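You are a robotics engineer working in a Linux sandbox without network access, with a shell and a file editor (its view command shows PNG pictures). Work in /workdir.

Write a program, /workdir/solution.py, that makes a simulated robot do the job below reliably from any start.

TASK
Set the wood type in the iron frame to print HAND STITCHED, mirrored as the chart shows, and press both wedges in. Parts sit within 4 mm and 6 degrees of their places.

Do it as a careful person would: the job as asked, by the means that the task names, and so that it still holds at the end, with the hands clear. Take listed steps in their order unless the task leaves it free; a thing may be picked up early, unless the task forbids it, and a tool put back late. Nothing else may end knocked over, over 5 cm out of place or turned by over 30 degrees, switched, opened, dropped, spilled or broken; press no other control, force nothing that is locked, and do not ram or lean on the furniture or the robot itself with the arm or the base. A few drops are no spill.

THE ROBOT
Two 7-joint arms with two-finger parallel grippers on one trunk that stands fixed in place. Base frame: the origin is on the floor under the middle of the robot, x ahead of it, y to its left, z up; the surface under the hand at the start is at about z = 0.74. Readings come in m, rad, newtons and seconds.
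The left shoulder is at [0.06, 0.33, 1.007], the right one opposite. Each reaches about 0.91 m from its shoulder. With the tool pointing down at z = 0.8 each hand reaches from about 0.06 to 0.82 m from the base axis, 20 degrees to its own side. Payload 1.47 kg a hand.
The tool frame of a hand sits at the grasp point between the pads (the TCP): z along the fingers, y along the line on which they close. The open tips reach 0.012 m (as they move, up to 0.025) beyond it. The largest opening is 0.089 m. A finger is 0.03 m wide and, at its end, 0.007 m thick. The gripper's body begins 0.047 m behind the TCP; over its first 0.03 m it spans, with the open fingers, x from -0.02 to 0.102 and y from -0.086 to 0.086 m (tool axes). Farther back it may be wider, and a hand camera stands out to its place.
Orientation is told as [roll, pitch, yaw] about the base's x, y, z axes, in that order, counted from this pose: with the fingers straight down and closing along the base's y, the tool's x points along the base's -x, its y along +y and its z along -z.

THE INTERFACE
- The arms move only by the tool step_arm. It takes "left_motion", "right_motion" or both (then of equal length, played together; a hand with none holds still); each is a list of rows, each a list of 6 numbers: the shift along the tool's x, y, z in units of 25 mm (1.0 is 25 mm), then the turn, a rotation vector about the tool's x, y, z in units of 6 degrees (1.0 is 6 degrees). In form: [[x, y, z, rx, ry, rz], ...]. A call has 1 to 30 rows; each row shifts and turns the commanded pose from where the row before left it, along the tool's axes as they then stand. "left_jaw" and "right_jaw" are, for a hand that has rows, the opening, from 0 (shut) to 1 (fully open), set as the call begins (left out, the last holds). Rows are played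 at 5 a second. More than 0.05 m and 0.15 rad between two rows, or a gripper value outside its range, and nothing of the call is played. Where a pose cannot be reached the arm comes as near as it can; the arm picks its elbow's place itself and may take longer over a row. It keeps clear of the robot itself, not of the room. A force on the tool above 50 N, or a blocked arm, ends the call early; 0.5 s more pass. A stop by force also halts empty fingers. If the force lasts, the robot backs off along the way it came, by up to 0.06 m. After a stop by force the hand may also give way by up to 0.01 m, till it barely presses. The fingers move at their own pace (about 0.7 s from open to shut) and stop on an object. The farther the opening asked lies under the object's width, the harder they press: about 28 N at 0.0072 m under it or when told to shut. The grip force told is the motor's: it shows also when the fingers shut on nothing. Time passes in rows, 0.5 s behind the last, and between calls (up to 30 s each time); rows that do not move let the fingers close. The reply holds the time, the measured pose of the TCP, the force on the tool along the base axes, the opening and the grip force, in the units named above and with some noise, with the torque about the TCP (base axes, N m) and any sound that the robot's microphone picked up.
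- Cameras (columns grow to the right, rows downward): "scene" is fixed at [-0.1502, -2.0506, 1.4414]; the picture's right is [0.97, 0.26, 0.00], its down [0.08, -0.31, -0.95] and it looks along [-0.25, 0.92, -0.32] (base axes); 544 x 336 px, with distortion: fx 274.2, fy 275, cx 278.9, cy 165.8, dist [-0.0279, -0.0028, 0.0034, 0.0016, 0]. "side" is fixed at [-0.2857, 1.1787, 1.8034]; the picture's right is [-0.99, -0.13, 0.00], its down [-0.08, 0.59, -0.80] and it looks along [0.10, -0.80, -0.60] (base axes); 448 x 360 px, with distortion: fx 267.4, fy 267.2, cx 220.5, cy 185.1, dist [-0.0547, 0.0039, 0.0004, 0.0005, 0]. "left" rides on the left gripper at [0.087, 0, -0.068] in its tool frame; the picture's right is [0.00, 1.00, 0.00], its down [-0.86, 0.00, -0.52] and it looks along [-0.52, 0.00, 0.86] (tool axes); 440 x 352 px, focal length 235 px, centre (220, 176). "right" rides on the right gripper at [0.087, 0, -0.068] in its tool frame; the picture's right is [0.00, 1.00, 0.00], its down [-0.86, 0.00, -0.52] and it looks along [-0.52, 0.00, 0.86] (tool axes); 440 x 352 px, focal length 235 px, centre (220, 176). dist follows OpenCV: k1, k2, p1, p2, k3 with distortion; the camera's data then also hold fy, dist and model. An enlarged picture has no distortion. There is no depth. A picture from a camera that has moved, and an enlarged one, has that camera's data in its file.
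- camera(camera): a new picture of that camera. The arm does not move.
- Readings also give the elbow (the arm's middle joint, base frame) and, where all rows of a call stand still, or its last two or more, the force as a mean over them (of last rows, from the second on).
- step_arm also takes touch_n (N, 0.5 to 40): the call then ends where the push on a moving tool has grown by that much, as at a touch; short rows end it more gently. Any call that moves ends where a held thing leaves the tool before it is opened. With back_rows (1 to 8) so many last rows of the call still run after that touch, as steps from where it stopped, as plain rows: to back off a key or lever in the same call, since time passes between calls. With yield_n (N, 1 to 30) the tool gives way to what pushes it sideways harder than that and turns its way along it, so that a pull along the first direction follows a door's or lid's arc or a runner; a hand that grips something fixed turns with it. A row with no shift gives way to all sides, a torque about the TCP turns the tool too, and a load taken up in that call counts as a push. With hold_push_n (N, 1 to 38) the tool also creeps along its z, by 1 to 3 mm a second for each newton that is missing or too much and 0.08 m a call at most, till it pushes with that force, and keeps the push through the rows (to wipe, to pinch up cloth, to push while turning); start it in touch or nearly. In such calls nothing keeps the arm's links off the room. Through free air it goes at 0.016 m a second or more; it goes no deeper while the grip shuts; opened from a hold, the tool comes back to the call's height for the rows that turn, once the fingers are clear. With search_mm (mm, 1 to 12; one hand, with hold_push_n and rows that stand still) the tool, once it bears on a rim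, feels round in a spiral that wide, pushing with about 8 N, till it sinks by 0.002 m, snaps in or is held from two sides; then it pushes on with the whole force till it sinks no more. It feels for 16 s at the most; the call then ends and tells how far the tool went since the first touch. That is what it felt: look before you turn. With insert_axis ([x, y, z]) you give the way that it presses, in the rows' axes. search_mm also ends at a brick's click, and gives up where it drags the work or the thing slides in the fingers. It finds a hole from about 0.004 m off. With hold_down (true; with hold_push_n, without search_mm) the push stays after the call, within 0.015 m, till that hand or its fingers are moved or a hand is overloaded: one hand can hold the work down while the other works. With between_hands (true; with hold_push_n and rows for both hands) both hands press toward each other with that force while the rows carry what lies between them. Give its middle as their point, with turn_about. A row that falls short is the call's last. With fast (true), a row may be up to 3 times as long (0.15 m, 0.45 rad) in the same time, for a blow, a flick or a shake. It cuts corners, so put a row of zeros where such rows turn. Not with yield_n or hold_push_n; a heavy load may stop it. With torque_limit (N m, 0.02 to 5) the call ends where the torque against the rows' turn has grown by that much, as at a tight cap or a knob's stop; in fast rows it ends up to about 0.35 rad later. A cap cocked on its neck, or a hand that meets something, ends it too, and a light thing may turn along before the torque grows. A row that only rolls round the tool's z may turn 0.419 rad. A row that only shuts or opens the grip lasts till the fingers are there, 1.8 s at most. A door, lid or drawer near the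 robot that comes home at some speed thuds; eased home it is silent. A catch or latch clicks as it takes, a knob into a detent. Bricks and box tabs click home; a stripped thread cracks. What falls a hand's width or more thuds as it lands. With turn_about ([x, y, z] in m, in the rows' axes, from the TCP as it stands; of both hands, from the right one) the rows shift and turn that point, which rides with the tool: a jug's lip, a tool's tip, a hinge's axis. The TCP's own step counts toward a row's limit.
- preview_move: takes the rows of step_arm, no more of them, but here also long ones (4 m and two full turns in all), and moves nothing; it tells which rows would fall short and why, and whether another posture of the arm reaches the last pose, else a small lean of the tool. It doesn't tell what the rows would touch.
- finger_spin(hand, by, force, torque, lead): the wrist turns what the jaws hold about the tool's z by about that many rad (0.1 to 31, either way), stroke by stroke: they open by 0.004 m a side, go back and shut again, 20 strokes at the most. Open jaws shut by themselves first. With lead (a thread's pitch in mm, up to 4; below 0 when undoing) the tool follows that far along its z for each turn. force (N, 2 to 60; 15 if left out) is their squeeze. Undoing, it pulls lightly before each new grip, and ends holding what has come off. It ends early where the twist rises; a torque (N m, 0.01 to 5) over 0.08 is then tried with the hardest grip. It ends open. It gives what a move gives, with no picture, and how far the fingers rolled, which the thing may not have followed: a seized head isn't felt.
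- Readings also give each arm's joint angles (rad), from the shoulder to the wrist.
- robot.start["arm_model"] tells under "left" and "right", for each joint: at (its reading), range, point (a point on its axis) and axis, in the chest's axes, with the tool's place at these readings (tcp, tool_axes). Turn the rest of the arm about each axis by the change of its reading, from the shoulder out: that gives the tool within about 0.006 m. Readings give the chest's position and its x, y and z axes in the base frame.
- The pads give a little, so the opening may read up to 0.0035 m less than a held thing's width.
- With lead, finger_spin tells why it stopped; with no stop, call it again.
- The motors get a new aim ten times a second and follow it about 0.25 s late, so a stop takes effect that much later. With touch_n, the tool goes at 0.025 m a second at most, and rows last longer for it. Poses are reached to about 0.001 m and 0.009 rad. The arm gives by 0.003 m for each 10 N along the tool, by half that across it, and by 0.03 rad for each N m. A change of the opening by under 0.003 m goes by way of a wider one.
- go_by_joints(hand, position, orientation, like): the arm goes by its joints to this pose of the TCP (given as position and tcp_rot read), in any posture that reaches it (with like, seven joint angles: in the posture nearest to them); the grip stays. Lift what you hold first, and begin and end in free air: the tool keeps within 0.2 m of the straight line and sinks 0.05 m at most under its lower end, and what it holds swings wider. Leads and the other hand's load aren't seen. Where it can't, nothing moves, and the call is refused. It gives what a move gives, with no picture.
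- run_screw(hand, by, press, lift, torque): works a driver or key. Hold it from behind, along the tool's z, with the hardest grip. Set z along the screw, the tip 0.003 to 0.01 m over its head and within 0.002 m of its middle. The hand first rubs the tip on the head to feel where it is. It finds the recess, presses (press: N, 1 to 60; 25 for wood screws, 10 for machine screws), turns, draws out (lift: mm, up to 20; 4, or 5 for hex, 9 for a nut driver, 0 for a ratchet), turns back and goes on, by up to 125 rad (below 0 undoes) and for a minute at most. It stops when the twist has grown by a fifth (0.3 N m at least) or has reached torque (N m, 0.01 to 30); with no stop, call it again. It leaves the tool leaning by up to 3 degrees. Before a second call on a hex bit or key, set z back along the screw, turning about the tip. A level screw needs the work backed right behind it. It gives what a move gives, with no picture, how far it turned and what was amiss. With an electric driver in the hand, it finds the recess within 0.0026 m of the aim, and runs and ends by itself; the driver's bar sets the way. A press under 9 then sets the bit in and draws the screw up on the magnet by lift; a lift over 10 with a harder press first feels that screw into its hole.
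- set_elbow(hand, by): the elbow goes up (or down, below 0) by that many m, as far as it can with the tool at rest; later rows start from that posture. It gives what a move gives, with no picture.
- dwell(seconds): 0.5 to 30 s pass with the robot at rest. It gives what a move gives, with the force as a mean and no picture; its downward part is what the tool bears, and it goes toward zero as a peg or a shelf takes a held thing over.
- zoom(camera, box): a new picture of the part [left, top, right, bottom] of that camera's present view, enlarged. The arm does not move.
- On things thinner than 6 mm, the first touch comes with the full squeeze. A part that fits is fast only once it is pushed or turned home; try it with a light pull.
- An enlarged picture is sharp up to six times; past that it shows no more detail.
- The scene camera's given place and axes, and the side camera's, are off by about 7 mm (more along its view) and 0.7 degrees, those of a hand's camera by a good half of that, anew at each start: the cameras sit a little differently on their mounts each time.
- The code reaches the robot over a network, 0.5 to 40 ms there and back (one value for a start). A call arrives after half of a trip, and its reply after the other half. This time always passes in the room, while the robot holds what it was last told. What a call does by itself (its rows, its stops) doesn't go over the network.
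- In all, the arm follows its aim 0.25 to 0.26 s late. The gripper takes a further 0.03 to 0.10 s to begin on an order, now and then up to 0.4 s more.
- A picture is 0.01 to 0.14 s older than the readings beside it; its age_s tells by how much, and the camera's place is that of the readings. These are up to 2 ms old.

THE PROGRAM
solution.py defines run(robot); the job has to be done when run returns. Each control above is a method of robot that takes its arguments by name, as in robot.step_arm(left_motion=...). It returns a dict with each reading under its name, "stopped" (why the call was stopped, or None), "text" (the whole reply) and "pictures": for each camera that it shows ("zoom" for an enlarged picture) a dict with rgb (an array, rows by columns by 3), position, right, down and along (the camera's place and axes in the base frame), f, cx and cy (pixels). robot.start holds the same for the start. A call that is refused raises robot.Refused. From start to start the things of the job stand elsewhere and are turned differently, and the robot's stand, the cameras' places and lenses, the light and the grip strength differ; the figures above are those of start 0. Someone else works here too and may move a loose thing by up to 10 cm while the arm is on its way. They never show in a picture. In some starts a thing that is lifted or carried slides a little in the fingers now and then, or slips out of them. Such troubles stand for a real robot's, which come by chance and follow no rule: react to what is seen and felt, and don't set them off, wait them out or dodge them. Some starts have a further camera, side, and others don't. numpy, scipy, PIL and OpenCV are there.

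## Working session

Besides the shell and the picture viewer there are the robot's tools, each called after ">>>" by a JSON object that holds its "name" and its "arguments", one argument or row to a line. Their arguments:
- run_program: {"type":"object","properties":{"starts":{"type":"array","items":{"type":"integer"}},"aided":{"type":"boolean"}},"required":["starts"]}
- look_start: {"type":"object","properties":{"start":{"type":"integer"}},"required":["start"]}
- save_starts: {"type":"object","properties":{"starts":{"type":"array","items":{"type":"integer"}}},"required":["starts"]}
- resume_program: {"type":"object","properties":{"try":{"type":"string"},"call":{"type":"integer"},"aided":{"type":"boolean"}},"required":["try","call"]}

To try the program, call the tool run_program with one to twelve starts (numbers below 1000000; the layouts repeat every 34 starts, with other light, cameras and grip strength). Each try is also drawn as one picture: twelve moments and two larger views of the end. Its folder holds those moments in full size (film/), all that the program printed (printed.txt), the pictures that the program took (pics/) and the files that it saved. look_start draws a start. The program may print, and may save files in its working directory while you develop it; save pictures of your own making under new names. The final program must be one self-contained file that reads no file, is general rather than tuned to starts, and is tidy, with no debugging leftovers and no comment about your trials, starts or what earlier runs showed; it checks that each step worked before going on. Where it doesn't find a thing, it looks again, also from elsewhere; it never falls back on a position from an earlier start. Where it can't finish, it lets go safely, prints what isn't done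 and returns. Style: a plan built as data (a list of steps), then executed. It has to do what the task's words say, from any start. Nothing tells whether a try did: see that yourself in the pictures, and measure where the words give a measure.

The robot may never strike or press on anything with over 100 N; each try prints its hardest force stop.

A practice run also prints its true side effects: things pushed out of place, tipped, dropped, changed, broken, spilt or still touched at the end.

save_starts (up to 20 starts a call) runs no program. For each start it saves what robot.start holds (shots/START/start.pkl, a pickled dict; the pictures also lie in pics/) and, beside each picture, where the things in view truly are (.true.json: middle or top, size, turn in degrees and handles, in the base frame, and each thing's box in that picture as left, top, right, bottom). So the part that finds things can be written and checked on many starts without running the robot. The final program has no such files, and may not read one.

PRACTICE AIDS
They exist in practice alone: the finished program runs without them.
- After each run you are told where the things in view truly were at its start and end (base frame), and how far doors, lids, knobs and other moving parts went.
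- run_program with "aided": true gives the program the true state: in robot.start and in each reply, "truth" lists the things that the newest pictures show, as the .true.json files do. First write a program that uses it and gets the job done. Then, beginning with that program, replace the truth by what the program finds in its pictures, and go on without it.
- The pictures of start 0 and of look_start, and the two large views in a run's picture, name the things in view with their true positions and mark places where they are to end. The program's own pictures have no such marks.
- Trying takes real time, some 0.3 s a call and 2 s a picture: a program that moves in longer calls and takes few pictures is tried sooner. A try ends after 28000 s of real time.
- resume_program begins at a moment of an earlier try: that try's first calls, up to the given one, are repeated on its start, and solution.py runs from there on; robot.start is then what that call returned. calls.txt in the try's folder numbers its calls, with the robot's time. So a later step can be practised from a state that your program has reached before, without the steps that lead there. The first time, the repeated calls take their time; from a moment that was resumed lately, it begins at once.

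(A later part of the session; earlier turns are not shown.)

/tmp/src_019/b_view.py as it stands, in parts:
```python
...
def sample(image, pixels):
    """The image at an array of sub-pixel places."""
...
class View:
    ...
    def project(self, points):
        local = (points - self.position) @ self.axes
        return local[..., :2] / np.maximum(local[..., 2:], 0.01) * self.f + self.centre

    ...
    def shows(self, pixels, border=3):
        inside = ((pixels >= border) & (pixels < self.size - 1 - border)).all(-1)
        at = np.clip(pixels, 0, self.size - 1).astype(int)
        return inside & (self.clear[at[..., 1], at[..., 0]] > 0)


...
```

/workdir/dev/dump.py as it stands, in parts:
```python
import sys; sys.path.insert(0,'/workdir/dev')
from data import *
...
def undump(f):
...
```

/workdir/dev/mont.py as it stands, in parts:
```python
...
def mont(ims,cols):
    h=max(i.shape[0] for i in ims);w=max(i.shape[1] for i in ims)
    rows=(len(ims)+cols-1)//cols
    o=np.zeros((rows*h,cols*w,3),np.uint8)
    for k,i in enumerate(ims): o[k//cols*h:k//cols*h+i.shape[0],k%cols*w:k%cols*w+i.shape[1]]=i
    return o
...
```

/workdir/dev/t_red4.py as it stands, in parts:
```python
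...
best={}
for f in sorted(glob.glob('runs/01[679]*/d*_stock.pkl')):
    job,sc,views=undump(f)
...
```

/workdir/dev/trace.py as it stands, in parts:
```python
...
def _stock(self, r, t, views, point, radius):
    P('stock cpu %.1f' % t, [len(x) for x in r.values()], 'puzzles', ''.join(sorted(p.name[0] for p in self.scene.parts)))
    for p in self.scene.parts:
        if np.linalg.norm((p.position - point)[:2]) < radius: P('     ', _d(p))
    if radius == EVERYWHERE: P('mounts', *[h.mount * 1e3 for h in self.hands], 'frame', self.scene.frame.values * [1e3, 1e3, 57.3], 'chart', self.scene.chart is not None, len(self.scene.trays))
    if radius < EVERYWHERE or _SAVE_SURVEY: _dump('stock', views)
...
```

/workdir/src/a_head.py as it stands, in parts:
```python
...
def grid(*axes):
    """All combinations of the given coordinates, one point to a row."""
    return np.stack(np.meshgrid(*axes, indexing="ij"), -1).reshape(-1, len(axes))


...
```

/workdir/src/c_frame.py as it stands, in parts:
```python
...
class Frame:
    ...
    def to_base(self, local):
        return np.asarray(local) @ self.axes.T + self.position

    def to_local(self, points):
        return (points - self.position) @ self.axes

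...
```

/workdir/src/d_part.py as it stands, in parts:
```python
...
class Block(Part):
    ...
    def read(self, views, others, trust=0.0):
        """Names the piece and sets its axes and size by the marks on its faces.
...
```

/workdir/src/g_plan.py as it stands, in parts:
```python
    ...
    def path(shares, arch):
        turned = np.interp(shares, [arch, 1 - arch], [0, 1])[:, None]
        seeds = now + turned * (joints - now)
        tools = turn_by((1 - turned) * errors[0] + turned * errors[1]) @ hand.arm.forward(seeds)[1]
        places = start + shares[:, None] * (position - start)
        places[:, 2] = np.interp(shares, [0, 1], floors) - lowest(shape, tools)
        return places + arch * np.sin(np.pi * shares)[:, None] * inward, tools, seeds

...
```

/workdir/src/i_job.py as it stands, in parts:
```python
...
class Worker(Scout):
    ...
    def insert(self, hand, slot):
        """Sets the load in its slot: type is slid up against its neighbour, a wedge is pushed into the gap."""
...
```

```bash
cd /workdir
ls runs/020_start207/film runs/020_start207/pics | head -30; cat > dev/end.py <<'E'
import sys; sys.path.insert(0,'/workdir/dev')
from dump import *
ims=[]
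for d in sorted(sum((glob.glob(a) for a in sys.argv[1:]),[])):
    job,sc,views=undump(sorted(glob.glob(d+'/d*_stock.pkl'))[-1]); fr=sc.frame
    v=max(views,key=lambda v:v.shows(v.project(fr.to_base(grid(np.linspace(-.09,.09,9),[-.04,0,.04],[.013])))).mean()-.3*fr.to_local(v.position)[1])
    a,b=np.arange(-.11,.11,.0005),np.arange(.065,-.065,-.0005)
    im=sample(v.rgb,v.project(fr.to_base(a[:,None]*X+b[:,None,None]*Y+.013*Z)))[:,:,::-1].copy()
    cv2.putText(im,d.split('start')[1],(4,16),0,.6,(0,255,0),2); ims.append(im)
cv2.imwrite('/workdir/v/a.png',mont(ims,3))
E
python dev/end.py 'runs/020_*'; for d in runs/020_*; do echo $d $(grep -c "heard" $d/log.txt) $(grep "pressed " $d/log.txt | awk '{print $4,$6}' | tr '\n' ';') $(tail -1 $d/log.txt); done
```

```text
runs/020_start207/film:
00_0s.png
01_35s.png
02_60s.png
03_134s.png
04_170s.png
05_238s.png
06_295s.png
07_414s.png
08_516s.png
09_712s.png
10_831s.png
11_933s.png

runs/020_start207/pics:
000_left.json
000_left.png
000_right.json
000_right.png
000_scene.json
000_scene.png
000_side.json
000_side.png
008_left.json
008_left.png
009_zoom.json
009_zoom.png
010_zoom.json
010_zoom.png
011_zoom.json
runs/020_start205 4 True True;True True; 855.3 #788 END real 818 cpu 85 mem 494
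runs/020_start207 2 True True;True True; 933.0 #960 END real 892 cpu 96 mem 495
runs/020_start213 2 True True;True True; 824.2 #796 END real 813 cpu 92 mem 489
runs/020_start221 2 True True;True True; 965.6 #938 END real 877 cpu 89 mem 493
runs/020_start226 2 True True;True True; 782.0 #761 END real 765 cpu 85 mem 486
runs/020_start227 2 True True;True True; 1168.1 #1089 END real 1035 cpu 106 mem 494
runs/020_start228 2 True True;True True; 852.6 #798 END real 791 cpu 83 mem 493
```

View /workdir/v/a.png

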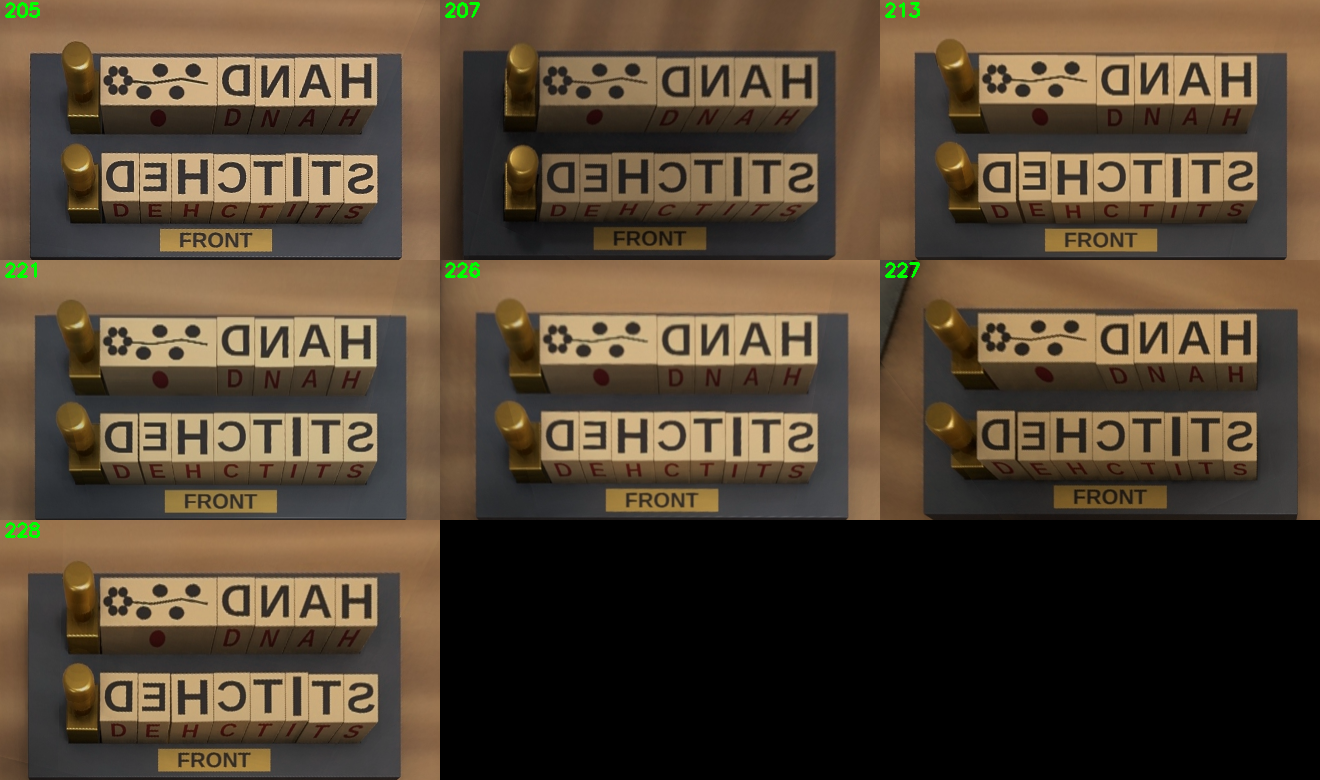

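```bash
cd /workdir; grep -h "heard" runs/020_start205/log.txt | cut -c1-260; cp solution.py /tmp/sol_020.py; cp -r src /tmp/src_020; rm -rf runs/01[0-8]*/pics runs/020*/pics; echo ok
```

```text
 748.0 #696        move 7 {'touch_n': 9} [-69.5  23.8   7.4] F [ 1.3 -0.3 -0.2] stopped in row 5 (right hand): the force on the tool changed by as much as  heard: snap
 749.8 #697          move 3 {} [-69.7  22.9   7.4] F [-0.2 -0.4 -0.5]  heard: pop
 767.5 #706      move 15 {'touch_n': 12} [679.5 101.7 805.3] F [-3.4  2.7 10.3]  heard: snap
 801.3 #727        move 8 {'touch_n': 9} [-69.6 -23.6   7.4] F [-0.2  0.4  6. ]  heard: snap
ok
```

>>> {"name": "run_program", "arguments": {
  "starts": [211,215,225,229,230,232,233]
}}

```text
start 211: the program ran to its end; ended at 660 s after 714 calls; force stops 0; side effects: none; picture: runs/021_start211/film.png
truly, at the start (base frame, m): iron type frame middle [0.605, 0.03, 0.748], turned -90.0 degrees; letter h block middle [0.43, 0.124, 0.752], turned 179.0 degrees; letter a block middle [0.695, 0.087, 0.752], turned -28.0 degrees; letter n block middle [0.711, -0.053, 0.752], turned 95.0 degrees; letter d block middle [0.684, 0.39, 0.768], turned 159.0 degrees; sprig block middle [0.683, -0.274, 0.768], turned -110.0 degrees; letter s block middle [0.462, -0.228, 0.768], turned -46.0 degrees; letter t block middle [0.545, -0.089, 0.752], turned 8.0 degrees; letter i block middle [0.54, 0.138, 0.752], turned -34.0 degrees; letter t block middle [0.463, -0.422, 0.752], turned 89.0 degrees; letter c block middle [0.486, 0.076, 0.752], turned -92.0 degrees; letter h block middle [0.435, -0.035, 0.752], turned -132.0 degrees; letter e block middle [0.705, 0.454, 0.752], turned 153.0 degrees; letter d block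 middle [0.48, 0.008, 0.752], turned -132.0 degrees; brass wedge middle [0.527, 0.04, 0.757], turned -143.0 degrees; brass wedge middle [0.631, -0.279, 0.773], turned 61.0 degrees
truly, at the end (base frame, m): iron type frame middle [0.605, 0.03, 0.748], turned -90.0 degrees; letter h block middle [0.581, 0.044, 0.759], turned -90.0 degrees; letter a block middle [0.629, -0.016, 0.759], turned -90.0 degrees; letter n block middle [0.629, 0.003, 0.759], turned -90.0 degrees; letter d block middle [0.58, 0.082, 0.759], turned -90.0 degrees; sprig block middle [0.629, 0.062, 0.759], turned -90.0 degrees; letter s block middle [0.581, -0.039, 0.759], turned -90.0 degrees; letter t block middle [0.581, -0.022, 0.759], turned -90.0 degrees; letter i block middle [0.581, -0.008, 0.759], turned -90.0 degrees; letter t block middle [0.581, 0.007, 0.759], turned -90.0 degrees; letter c block middle [0.581, 0.025, 0.759], turned -90.0 degrees; letter h block middle [0.629, -0.037, 0.759], turned -90.0 degrees; letter e block middle [0.581, 0.064, 0.759], turned -90.0 degrees; letter d block middle [0.629, 0.023, 0.759], turned -89.0 degrees; brass wedge middle [0.629, 0.1, 0.764], turned 90.0 degrees; brass wedge middle [0.581, 0.1, 0.764], turned 90.0 degrees
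While trying to set T (place 2 from the right in the front row): the fingers stopped 0 mm apart, which does not fit T
The type is set and both wedges are pressed in.

start 215: the program ran to its end; ended at 951 s after 894 calls; force stops 0; side effects: none; picture: runs/021_start215/film.png
truly, at the start (base frame, m): iron type frame middle [0.605, 0.03, 0.748], turned -90.0 degrees; letter h block middle [0.619, 0.3, 0.768], turned 150.0 degrees; letter a block middle [0.764, 0.365, 0.752], turned -32.0 degrees; letter n block middle [0.628, 0.027, 0.764], turned -115.0 degrees; letter d block middle [0.628, 0.211, 0.768], turned 31.0 degrees; sprig block middle [0.726, 0.041, 0.752], turned 2.0 degrees; letter s block middle [0.527, 0.147, 0.752], turned 111.0 degrees; letter t block middle [0.666, -0.099, 0.752], turned -28.0 degrees; letter i block middle [0.526, 0.089, 0.746], turned -156.0 degrees; letter t block middle [0.511, 0.058, 0.752], turned 104.0 degrees; letter c block middle [0.652, 0.081, 0.769], turned 11.0 degrees; letter h block middle [0.623, -0.041, 0.769], turned 42.0 degrees; letter e block middle [0.471, 0.153, 0.748], turned -113.0 degrees; letter d block middle [0.58, 0.0, 0.769], turned -120.0 degrees; brass wedge middle [0.584, -0.258, 0.773], turned -109.0 degrees; brass wedge middle [0.506, -0.255, 0.773], turned 67.0 degrees
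truly, at the end (base frame, m): iron type frame middle [0.605, 0.03, 0.748], turned -90.0 degrees; letter h block middle [0.581, 0.044, 0.759], turned -90.0 degrees; letter a block middle [0.629, -0.017, 0.759], turned -90.0 degrees; letter n block middle [0.628, 0.003, 0.759], turned -90.0 degrees; letter d block middle [0.581, 0.082, 0.759], turned -91.0 degrees; sprig block middle [0.628, 0.061, 0.759], turned -90.0 degrees; letter s block middle [0.581, -0.039, 0.759], turned -90.0 degrees; letter t block middle [0.581, 0.007, 0.759], turned -90.0 degrees; letter i block middle [0.581, -0.008, 0.759], turned -90.0 degrees; letter t block middle [0.581, -0.022, 0.759], turned -90.0 degrees; letter c block middle [0.58, 0.025, 0.759], turned -90.0 degrees; letter h block middle [0.628, -0.037, 0.759], turned -90.0 degrees; letter e block middle [0.58, 0.063, 0.759], turned -90.0 degrees; letter d block middle [0.629, 0.023, 0.759], turned -90.0 degrees; brass wedge middle [0.581, 0.1, 0.764], turned -90.0 degrees; brass wedge middle [0.629, 0.1, 0.764], turned -90.0 degrees
While trying to set D (place 4 from the right in the back row): the fingers stopped 0 mm apart, which does not fit D
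The type is set and both wedges are pressed in.

start 225: the program ran to its end; ended at 740 s after 713 calls; force stops 0; side effects: none; picture: runs/021_start225/film.png
truly, at the start (base frame, m): iron type frame middle [0.545, 0.061, 0.748], turned 17.0 degrees; letter h block middle [0.488, 0.209, 0.752], turned -107.0 degrees; letter a block middle [0.648, 0.304, 0.768], turned 88.0 degrees; letter n block middle [0.502, 0.022, 0.761], turned -73.0 degrees; letter d block middle [0.639, 0.394, 0.768], turned -46.0 degrees; sprig block middle [0.587, 0.109, 0.769], turned -33.0 degrees; letter s block middle [0.562, -0.341, 0.752], turned 155.0 degrees; letter t block middle [0.492, -0.047, 0.752], turned -158.0 degrees; letter i block middle [0.426, 0.183, 0.752], turned 41.0 degrees; letter t block middle [0.378, -0.253, 0.768], turned 89.0 degrees; letter c block middle [0.481, 0.37, 0.768], turned -141.0 degrees; letter h block middle [0.327, 0.317, 0.752], turned -160.0 degrees; letter e block middle [0.495, 0.171, 0.752], turned -88.0 degrees; letter d block middle [0.594, 0.202, 0.752], turned 151.0 degrees; brass wedge middle [0.63, -0.042, 0.757], turned -19.0 degrees; brass wedge middle [0.432, -0.104, 0.773], turned 72.0 degrees
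truly, at the end (base frame, m): iron type frame middle [0.545, 0.061, 0.748], turned 17.0 degrees; letter h block middle [0.602, 0.105, 0.759], turned 17.0 degrees; letter a block middle [0.582, 0.098, 0.759], turned 17.0 degrees; letter n block middle [0.563, 0.092, 0.759], turned 18.0 degrees; letter d block middle [0.545, 0.086, 0.759], turned 18.0 degrees; sprig block middle [0.508, 0.075, 0.759], turned 18.0 degrees; letter s block middle [0.618, 0.059, 0.759], turned 17.0 degrees; letter t block middle [0.574, 0.045, 0.759], turned 17.0 degrees; letter i block middle [0.588, 0.049, 0.759], turned 17.0 degrees; letter t block middle [0.602, 0.054, 0.759], turned 17.0 degrees; letter c block middle [0.557, 0.04, 0.759], turned 17.0 degrees; letter h block middle [0.539, 0.035, 0.759], turned 17.0 degrees; letter e block middle [0.521, 0.028, 0.759], turned 17.0 degrees; letter d block middle [0.504, 0.023, 0.759], turned 17.0 degrees; brass wedge middle [0.471, 0.063, 0.764], turned -162.0 degrees; brass wedge middle [0.486, 0.017, 0.764], turned 17.0 degrees
The type is set and both wedges are pressed in.

start 229: the program ran to its end; ended at 675 s after 723 calls; force stops 0; side effects: none; picture: runs/021_start229/film.png
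truly, at the start (base frame, m): iron type frame middle [0.519, 0.011, 0.748], turned 176.0 degrees; letter h block middle [0.624, 0.117, 0.752], turned 155.0 degrees; letter a block middle [0.517, 0.324, 0.768], turned 84.0 degrees; letter n block middle [0.679, -0.128, 0.752], turned -11.0 degrees; letter d block middle [0.525, 0.401, 0.752], turned -95.0 degrees; sprig block middle [0.616, 0.026, 0.769], turned -124.0 degrees; letter s block middle [0.691, -0.226, 0.768], turned -110.0 degrees; letter t block middle [0.455, -0.117, 0.752], turned 65.0 degrees; letter i block middle [0.556, 0.268, 0.768], turned -78.0 degrees; letter t block middle [0.508, -0.358, 0.768], turned 77.0 degrees; letter c block middle [0.611, 0.158, 0.768], turned -173.0 degrees; letter h block middle [0.494, -0.058, 0.752], turned 52.0 degrees; letter e block middle [0.468, 0.289, 0.768], turned -129.0 degrees; letter d block middle [0.697, -0.08, 0.752], turned -16.0 degrees; brass wedge middle [0.611, -0.459, 0.757], turned 169.0 degrees; brass wedge middle [0.541, -0.118, 0.757], turned 14.0 degrees
truly, at the end (base frame, m): iron type frame middle [0.519, 0.011, 0.748], turned 176.0 degrees; letter h block middle [0.45, -0.008, 0.759], turned 176.0 degrees; letter a block middle [0.47, -0.01, 0.759], turned 176.0 degrees; letter n block middle [0.49, -0.011, 0.759], turned 176.0 degrees; letter d block middle [0.51, -0.012, 0.759], turned 176.0 degrees; sprig block middle [0.548, -0.015, 0.759], turned 176.0 degrees; letter s block middle [0.451, 0.04, 0.759], turned 176.0 degrees; letter t block middle [0.497, 0.036, 0.759], turned 176.0 degrees; letter i block middle [0.483, 0.038, 0.759], turned 176.0 degrees; letter t block middle [0.468, 0.039, 0.759], turned 176.0 degrees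; letter c block middle [0.515, 0.036, 0.759], turned 176.0 degrees; letter h block middle [0.535, 0.034, 0.759], turned 176.0 degrees; letter e block middle [0.553, 0.032, 0.759], turned 176.0 degrees; letter d block middle [0.572, 0.031, 0.759], turned 176.0 degrees; brass wedge middle [0.59, 0.03, 0.764], turned 176.0 degrees; brass wedge middle [0.587, -0.018, 0.764], turned -4.0 degrees
While trying to set D (place 8 from the right in the front row): D slipped out of the fingers
The type is set and both wedges are pressed in.

start 230: the program ran to its end; ended at 794 s after 845 calls; force stops 0; side effects: none; picture: runs/021_start230/film.png
truly, at the start (base frame, m): iron type frame middle [0.533, 0.049, 0.748], turned 140.0 degrees; letter h block middle [0.687, 0.261, 0.768], turned 90.0 degrees; letter a block middle [0.682, 0.1, 0.752], turned -131.0 degrees; letter d block middle [0.728, 0.34, 0.768], turned 7.0 degrees; sprig block middle [0.608, -0.203, 0.768], turned 113.0 degrees; letter s block middle [0.762, -0.089, 0.752], turned -112.0 degrees; letter t block middle [0.554, -0.272, 0.768], turned 10.0 degrees; letter i block middle [0.716, 0.2, 0.768], turned 135.0 degrees; letter t block middle [0.624, -0.357, 0.768], turned 19.0 degrees; letter c block middle [0.738, 0.134, 0.752], turned -144.0 degrees; letter h block middle [0.609, -0.061, 0.752], turned 163.0 degrees; letter e block middle [0.741, 0.296, 0.768], turned 140.0 degrees; letter d block middle [0.489, 0.251, 0.768], turned -121.0 degrees; brass wedge middle [0.624, -0.102, 0.757], turned -96.0 degrees; brass wedge middle [0.681, -0.109, 0.757], turned 67.0 degrees; wedge parts board middle [0.605, -0.264, 0.75], turned -86.0 degrees
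truly, at the end (base frame, m): iron type frame middle [0.533, 0.049, 0.748], turned 140.0 degrees; letter h block middle [0.559, 0.058, 0.759], turned 140.0 degrees; letter a block middle [0.482, 0.061, 0.759], turned 140.0 degrees; letter n block middle [0.497, 0.047, 0.759], turned 140.0 degrees; letter d block middle [0.587, 0.035, 0.759], turned 140.0 degrees; sprig block middle [0.541, 0.01, 0.759], turned 140.0 degrees; letter s block middle [0.495, 0.112, 0.759], turned 140.0 degrees; letter t block middle [0.53, 0.082, 0.759], turned 140.0 degrees; letter i block middle [0.519, 0.092, 0.759], turned 140.0 degrees; letter t block middle [0.508, 0.101, 0.759], turned 140.0 degrees; letter c block middle [0.544, 0.07, 0.759], turned 140.0 degrees; letter h block middle [0.465, 0.074, 0.759], turned 140.0 degrees; letter e block middle [0.573, 0.046, 0.759], turned 140.0 degrees; letter d block middle [0.511, 0.035, 0.759], turned 140.0 degrees; brass wedge middle [0.571, -0.015, 0.764], turned -40.0 degrees; brass wedge middle [0.601, 0.022, 0.764], turned -40.0 degrees
While trying to set H (place 1 from the right in the back row): H slipped out of the fingers
While trying to set T (place 2 from the right in the front row): T slipped out of the fingers
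While trying to set I (place 3 from the right in the front row): the fingers stopped 0 mm apart, which does not fit I
The type is set and both wedges are pressed in.

start 232: the program ran to its end; ended at 766 s after 729 calls; force stops 0; side effects: none; picture: runs/021_start232/film.png
truly, at the start (base frame, m): iron type frame middle [0.581, 0.012, 0.748], turned -92.0 degrees; letter h block middle [0.467, 0.444, 0.752], turned 140.0 degrees; letter a block middle [0.524, 0.16, 0.752], turned -143.0 degrees; letter n block middle [0.671, -0.053, 0.752], turned -80.0 degrees; letter d block middle [0.558, 0.051, 0.764], turned -58.0 degrees; sprig block middle [0.475, 0.096, 0.752], turned 72.0 degrees; letter s block middle [0.518, -0.341, 0.768], turned -1.0 degrees; letter t block middle [0.646, -0.149, 0.768], turned -156.0 degrees; letter i block middle [0.667, 0.379, 0.768], turned 129.0 degrees; letter t block middle [0.702, 0.023, 0.752], turned -128.0 degrees; letter c block middle [0.766, 0.218, 0.752], turned -164.0 degrees; letter h block middle [0.605, 0.153, 0.752], turned 63.0 degrees; letter e block middle [0.699, 0.098, 0.752], turned 134.0 degrees; letter d block middle [0.711, -0.059, 0.752], turned 49.0 degrees; brass wedge middle [0.736, -0.111, 0.757], turned -92.0 degrees; brass wedge middle [0.477, -0.329, 0.773], turned 166.0 degrees
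truly, at the end (base frame, m): iron type frame middle [0.581, 0.012, 0.748], turned -92.0 degrees; letter h block middle [0.558, 0.027, 0.759], turned -92.0 degrees; letter a block middle [0.604, -0.035, 0.759], turned -92.0 degrees; letter n block middle [0.604, -0.015, 0.759], turned -92.0 degrees; letter d block middle [0.604, 0.004, 0.759], turned -92.0 degrees; sprig block middle [0.606, 0.042, 0.759], turned -92.0 degrees; letter s block middle [0.555, -0.056, 0.759], turned -92.0 degrees; letter t block middle [0.555, -0.039, 0.759], turned -92.0 degrees; letter i block middle [0.556, -0.024, 0.759], turned -92.0 degrees; letter t block middle [0.556, -0.01, 0.759], turned -92.0 degrees; letter c block middle [0.557, 0.008, 0.759], turned -92.0 degrees; letter h block middle [0.603, -0.056, 0.759], turned -92.0 degrees; letter e block middle [0.558, 0.046, 0.759], turned -92.0 degrees; letter d block middle [0.559, 0.063, 0.759], turned -92.0 degrees; brass wedge middle [0.56, 0.083, 0.764], turned -92.0 degrees; brass wedge middle [0.608, 0.081, 0.764], turned -92.0 degrees
The type is set and both wedges are pressed in.

start 233: the program ran to its end; ended at 805 s after 808 calls; force stops 0; side effects: none; picture: runs/021_start233/film.png
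truly, at the start (base frame, m): iron type frame middle [0.613, 0.014, 0.748], turned 48.0 degrees; letter h block middle [0.509, 0.101, 0.752], turned -22.0 degrees; letter a block middle [0.546, 0.283, 0.768], turned 137.0 degrees; letter n block middle [0.697, -0.04, 0.752], turned -141.0 degrees; letter d block middle [0.441, 0.389, 0.768], turned 123.0 degrees; sprig block middle [0.568, -0.264, 0.768], turned 97.0 degrees; letter s block middle [0.512, 0.147, 0.752], turned 18.0 degrees; letter t block middle [0.508, -0.273, 0.768], turned 145.0 degrees; letter i block middle [0.39, 0.029, 0.752], turned -99.0 degrees; letter t block middle [0.515, -0.081, 0.752], turned -89.0 degrees; letter c block middle [0.762, 0.279, 0.749], turned 13.0 degrees; letter h block middle [0.627, 0.095, 0.769], turned -32.0 degrees; letter e block middle [0.656, 0.14, 0.752], turned -33.0 degrees; letter d block middle [0.646, 0.333, 0.768], turned 172.0 degrees; brass wedge middle [0.43, -0.396, 0.757], turned 21.0 degrees; brass wedge middle [0.546, -0.381, 0.757], turned -84.0 degrees
truly, at the end (base frame, m): iron type frame middle [0.613, 0.014, 0.748], turned 48.0 degrees; letter h block middle [0.622, -0.012, 0.759], turned 48.0 degrees; letter a block middle [0.626, 0.066, 0.759], turned 48.0 degrees; letter n block middle [0.613, 0.05, 0.759], turned 48.0 degrees; letter d block middle [0.6, 0.036, 0.759], turned 48.0 degrees; sprig block middle [0.574, 0.008, 0.759], turned 48.0 degrees; letter s block middle [0.677, 0.05, 0.759], turned 48.0 degrees; letter t block middle [0.666, 0.037, 0.759], turned 48.0 degrees; letter i block middle [0.656, 0.027, 0.759], turned 48.0 degrees; letter t block middle [0.646, 0.016, 0.759], turned 48.0 degrees; letter c block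 middle [0.634, 0.002, 0.759], turned 48.0 degrees; letter h block middle [0.64, 0.081, 0.759], turned 48.0 degrees; letter e block middle [0.609, -0.026, 0.759], turned 48.0 degrees; letter d block middle [0.597, -0.039, 0.759], turned 48.0 degrees; brass wedge middle [0.548, -0.021, 0.764], turned 48.0 degrees; brass wedge middle [0.584, -0.053, 0.764], turned -132.0 degrees
While trying to set S (place 1 from the right in the front row): the fingers stopped 0 mm apart, which does not fit S
The type is set and both wedges are pressed in.
```

```bash
cd /workdir; rm -rf runs/021*/pics; python dev/end.py 'runs/021_*'; cat > dev/near.py <<'E'
import sys,re,glob,numpy as np
for d in sorted(sum((glob.glob(a) for a in sys.argv[1:]),[])):
    L=open(d+'/log.txt').read().split('\n'); T='\n'.join(L)
    F=[np.linalg.norm([float(x) for x in m.split()]) for m in re.findall(r' F \[([^\]]*)\]',T)]
    held=[l for l in L if ' held ' in l]; cr=[float(re.search(r'cr ([\d.]+)',l).group(1)) for l in held if 'cr ' in l]
    sh=[float(x) for x in re.findall(r'share ([\d.]+)',T)]
    cf=[float(x) for x in re.findall(r'confirm True .*? cr([\d.]+)',T)]
    print(d[5:],'maxF %.0f'%max(F),'heldNone',sum('None' in l for l in held),'minheld %.2f'%min(cr),'minshare %.2f'%min(sh),'confF',T.count('confirm False'),'minconf %.2f'%min(cf),
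      'pickF',T.count('picked False'),'search',T.count('search_mm'),'putaway',T.count('put_away'),'survey',T.count(' survey'),'seek',T.count(' seek'),'explore',T.count(' explore'),'transfers',T.count(' transfer '),'pop',T.count('heard: pop'),'snap',T.count('heard: snap'),'ref',T.count('REFUSED'),'m-1.5',T.count('m-1.5'))
E
python dev/near.py 'runs/02[01]_*'; for d in runs/021_start211 runs/021_start215 runs/021_start230 runs/021_start233 runs/020_start221; do grep -B4 -A14 "SETBACK the fingers" $d/log.txt | grep "confirm True <.*moved\|<[A-Z] \|move " | grep "<$(grep -o 'fit [A-Z]' $d/log.txt | head -1 | cut -c5) \|move " | cut -c1-150; echo; done
```

```text
020_start205 maxF 11 heldNone 0 minheld 0.77 minshare 0.80 confF 0 minconf 0.74 pickF 0 search 3 putaway 0 survey 1 seek 0 explore 2 transfers 20 pop 1 snap 3 ref 0 m-1.5 0
020_start207 maxF 4 heldNone 0 minheld 0.55 minshare 0.75 confF 3 minconf 0.75 pickF 0 search 2 putaway 0 survey 1 seek 0 explore 4 transfers 26 pop 0 snap 2 ref 0 m-1.5 0
020_start213 maxF 3 heldNone 0 minheld 0.68 minshare 0.77 confF 0 minconf 0.65 pickF 0 search 3 putaway 0 survey 1 seek 0 explore 1 transfers 21 pop 0 snap 2 ref 0 m-1.5 0
020_start221 maxF 8 heldNone 0 minheld 0.67 minshare 0.76 confF 0 minconf 0.68 pickF 0 search 0 putaway 0 survey 1 seek 0 explore 4 transfers 26 pop 0 snap 2 ref 0 m-1.5 0
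020_start226 maxF 4 heldNone 0 minheld 0.76 minshare 0.56 confF 0 minconf 0.65 pickF 0 search 1 putaway 0 survey 1 seek 0 explore 2 transfers 21 pop 0 snap 2 ref 0 m-1.5 0
020_start227 maxF 8 heldNone 0 minheld 0.72 minshare 0.69 confF 0 minconf 0.56 pickF 0 search 0 putaway 0 survey 1 seek 0 explore 3 transfers 36 pop 0 snap 2 ref 0 m-1.5 0
020_start228 maxF 7 heldNone 0 minheld 0.77 minshare 0.72 confF 0 minconf 0.72 pickF 0 search 0 putaway 0 survey 1 seek 0 explore 1 transfers 23 pop 0 snap 2 ref 0 m-1.5 0
021_start211 maxF 4 heldNone 2 minheld 0.68 minshare 0.74 confF 0 minconf 0.70 pickF 0 search 0 putaway 0 survey 1 seek 0 explore 3 transfers 16 pop 0 snap 2 ref 0 m-1.5 0
021_start215 maxF 9 heldNone 0 minheld 0.62 minshare 0.72 confF 0 minconf 0.63 pickF 0 search 0 putaway 1 survey 1 seek 0 explore 3 transfers 25 pop 0 snap 2 ref 0 m-1.5 0
021_start225 maxF 8 heldNone 0 minheld 0.69 minshare 0.73 confF 0 minconf 0.72 pickF 0 search 0 putaway 1 survey 1 seek 0 explore 1 transfers 18 pop 0 snap 2 ref 0 m-1.5 0
021_start229 maxF 10 heldNone 0 minheld 0.93 minshare 0.73 confF 0 minconf 0.72 pickF 0 search 0 putaway 0 survey 1 seek 0 explore 2 transfers 17 pop 0 snap 2 ref 0 m-1.5 0
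021_start230 maxF 10 heldNone 0 minheld 0.81 minshare 0.83 confF 0 minconf 0.71 pickF 0 search 0 putaway 0 survey 1 seek 0 explore 5 transfers 19 pop 0 snap 2 ref 0 m-1.5 0
021_start232 maxF 8 heldNone 0 minheld 0.78 minshare 0.79 confF 0 minconf 0.76 pickF 0 search 0 putaway 0 survey 1 seek 0 explore 1 transfers 19 pop 0 snap 2 ref 0 m-1.5 0
021_start233 maxF 4 heldNone 0 minheld 0.72 minshare 0.83 confF 0 minconf 0.68 pickF 0 search 1 putaway 0 survey 1 seek 0 explore 3 transfers 19 pop 0 snap 2 ref 0 m-1.5 0
 300.2 #387  plan <T +z t0 [544.8 -88.9 752.2] yaw8 cr1.01 ld58> m1.2 {right c5.0 w24 tiltB0 FINAL [581. -23. 758.]} cpu 0.7
 300.2 #387  plan <T +z t0 [ 462.4 -421.6  752.3] yaw89 cr1.14 ld58> m1.2 {right c5.1 w24 tiltB0 FINAL [581. -23. 758.]} cpu 0.2
 300.2 #387  transfer <T +z t0 [544.8 -88.9 752.2] yaw8 cr1.01 ld58> {right c5.0 w24 tiltB0 FINAL [581. -23. 758.]} T (place 2 from the right in the f
 302.4 #390      confirm True <T +z t0 [544.5 -89.1 752.2] yaw8 cr1.09 ld77> moved [-0.2 -0.2  0. ] 0.2 deg local  
 345.3 #452          <T +z t0 [457.1 -70.  752.2] yaw12 cr0.99 ld60>

 350.5 #413  plan <D +z t0 [627.9 210.5 768.2] yaw32 cr1.02 ld46> m1.2 {left c4.7 w24 tiltB0 FINAL [629.  22. 758.]} cpu 0.3
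 350.5 #413  plan <D +z t0 [481.4 -35.2 751.5] yaw-90 cr1.17 ld74> m1.2 {left c4.5 w24 tiltB0 FINAL [629.  22. 758.]} cpu 0.4
 350.5 #413  transfer <D +z t0 [481.4 -35.2 751.5] yaw-90 cr1.17 ld74> {left c4.5 w24 tiltB0 FINAL [629.  22. 758.]} D (place 4 from the right in the 
 352.9 #416      confirm True <D +z t0 [481.9 -36.1 751.5] yaw-90 cr1.15 ld45> moved [ 0.6 -0.9 -0. ] 0.2 deg local  
 402.1 #481          <D +z t0 [437.1  44.  752.2] yaw-92 cr1.10 ld45>
 402.1 #481  plan <D +z t0 [627.9 210.5 768.2] yaw32 cr1.02 ld46> m1.2 {left c4.7 w24 tiltB0 FINAL [629.  22. 758.]} cpu 0.3
 402.1 #481  plan <D +z t0 [437.1  44.  752.2] yaw-92 cr1.10 ld45> m1.2 {right c4.6 w24 tiltB0 FINAL [629.  22. 758.]} cpu 0.4
 402.1 #481  transfer <D +z t0 [437.1  44.  752.2] yaw-92 cr1.10 ld45> {right c4.6 w24 tiltB0 FINAL [629.  22. 758.]} D (place 4 from the right in the

 428.2 #522  plan <I +z t0 [715.6 201.3 768.4] yaw134 cr0.97 ld35> m1.2 {left c6.9 w24 tiltB0 FINAL [519.  92. 758.]} cpu 0.5
 428.2 #522  plan <I +z t0 [667.6 242.  768.3] yaw94 cr0.69 ld13> m1.2 {left c5.9 w24 tiltB0 FINAL [519.  92. 758.]} cpu 0.3
 428.2 #522  transfer <I +z t0 [667.6 242.  768.3] yaw94 cr0.69 ld13> {left c5.9 w24 tiltB0 FINAL [519.  92. 758.]} I (place 3 from the right in the f
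 438.1 #528      confirm True <I +z t0 [667.9 241.8 768.3] yaw95 cr0.89 ld12> moved [ 0.3 -0.2  0. ] 0.9 deg local  
 480.7 #590          <I +z t0 [715.8 201.1 768.4] yaw135 cr1.06 ld64>
 480.7 #590  plan <I +z t0 [715.8 201.1 768.4] yaw135 cr1.06 ld64> m1.2 {left c7.4 w24 tiltB0 FINAL [519.  92. 758.]} cpu 0.3
 480.7 #590  transfer <I +z t0 [715.8 201.1 768.4] yaw135 cr1.06 ld64> {left c7.4 w24 tiltB0 FINAL [519.  92. 758.]} I (place 3 from the right in the 
 486.8 #593      confirm True <I +z t0 [716.  200.9 768.4] yaw134 cr1.04 ld27> moved [ 0.2 -0.3 -0. ] 1.4 deg local  

 315.6 #391  plan <S +z t0 [512.2 147.5 752.3] yaw18 cr1.03 ld33> m1.2 {left c4.3 w24 tiltB0 FINAL [678.  50. 758.]} cpu 0.6
 315.6 #391  transfer <S +z t0 [512.2 147.5 752.3] yaw18 cr1.03 ld33> {left c4.3 w24 tiltB0 FINAL [678.  50. 758.]} S (place 1 from the right in the f
 326.3 #397      confirm True <S +z t0 [512.4 147.8 752.3] yaw18 cr1.19 ld28> moved [ 0.1  0.3 -0. ] 0.3 deg local  
 367.0 #459          <S +z t0 [442.2 140.7 752.2] yaw22 cr1.06 ld34>
 367.0 #459  plan <S +z t0 [442.2 140.7 752.2] yaw22 cr1.06 ld34> m1.2 {left c4.3 w24 tiltB0 FINAL [678.  50. 758.]} cpu 0.3
 367.0 #459  transfer <S +z t0 [442.2 140.7 752.2] yaw22 cr1.06 ld34> {left c4.3 w24 tiltB0 FINAL [678.  50. 758.]} S (place 1 from the right in the f
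 376.3 #463      confirm True <S +z t0 [442.2 140.8 752.2] yaw22 cr1.15 ld28> moved [-0.1  0.1 -0. ] 0.0 deg local  

 385.6 #437  plan <S +z t0 [509.8 -64.6 751.5] yaw-90 cr1.17 ld47> m1.2 {right c4.0 w17 tiltB0 FINAL [ 654. -102.  758.]} cpu 0.3
 385.6 #437  transfer <S +z t0 [509.8 -64.6 751.5] yaw-90 cr1.17 ld47> {right c4.0 w17 tiltB0 FINAL [ 654. -102.  758.]} S (place 1 from the right in 
 389.3 #440      confirm True <S +z t0 [509.3 -64.6 751.5] yaw-89 cr1.14 ld47> moved [-0.4 -0.   0. ] 0.4 deg local  
 433.1 #502          <S +z t0 [566.9  10.8 752.3] yaw-89 cr1.13 ld33>
 433.1 #502  plan <S +z t0 [566.9  10.8 752.3] yaw-89 cr1.13 ld33> m1.2 {right c3.9 w17 tiltB0 FINAL [ 654. -102.  758.]} cpu 0.3
 433.1 #502  transfer <S +z t0 [566.9  10.8 752.3] yaw-89 cr1.13 ld33> {right c3.9 w17 tiltB0 FINAL [ 654. -102.  758.]} S (place 1 from the right in 
 438.4 #505      confirm True <S +z t0 [567.1  10.6 752.3] yaw-88 cr1.16 ld47> moved [ 0.2 -0.1 -0. ] 0.5 deg local  
```

View /workdir/v/a.png

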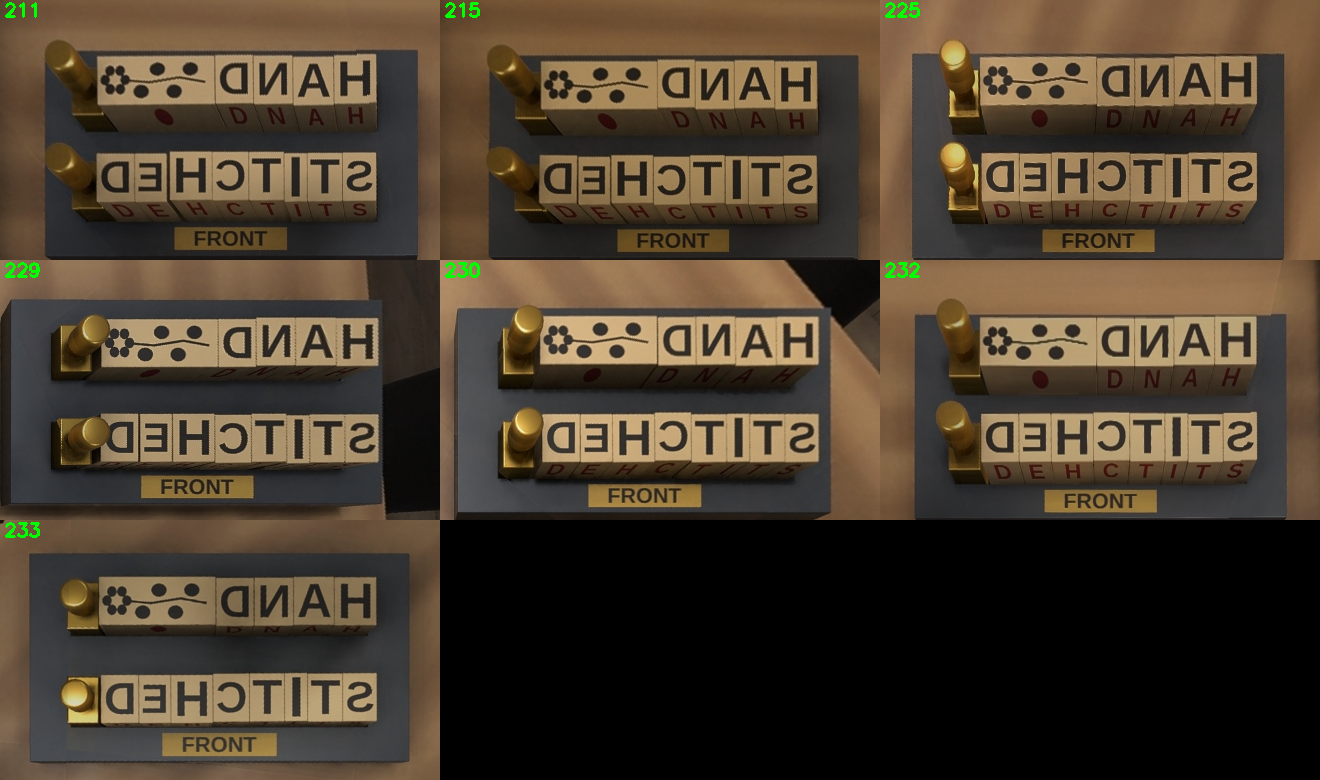

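```bash
cd /workdir; ls; wc -l src/*.py; cat dev/mk.sh; df -h /workdir | tail -1; nproc
```

```text
data
dev
pics
runs
shots
solution.py
src
start0
v
   188 src/a_head.py
   155 src/b_view.py
   170 src/c_frame.py
   243 src/d_part.py
   148 src/e_find.py
   154 src/e_gwedge.py
   125 src/e_scene.py
   176 src/f_hand.py
   350 src/g_plan.py
   206 src/h_bench.py
   357 src/i_job.py
  2272 total
cd /workdir; cat src/*.py dev/trace.py > solution.py; python -c "import ast;ast.parse(open('solution.py').read())" && wc -l solution.py
/dev/vda        252G  3.3G   78G   5% /
2
```

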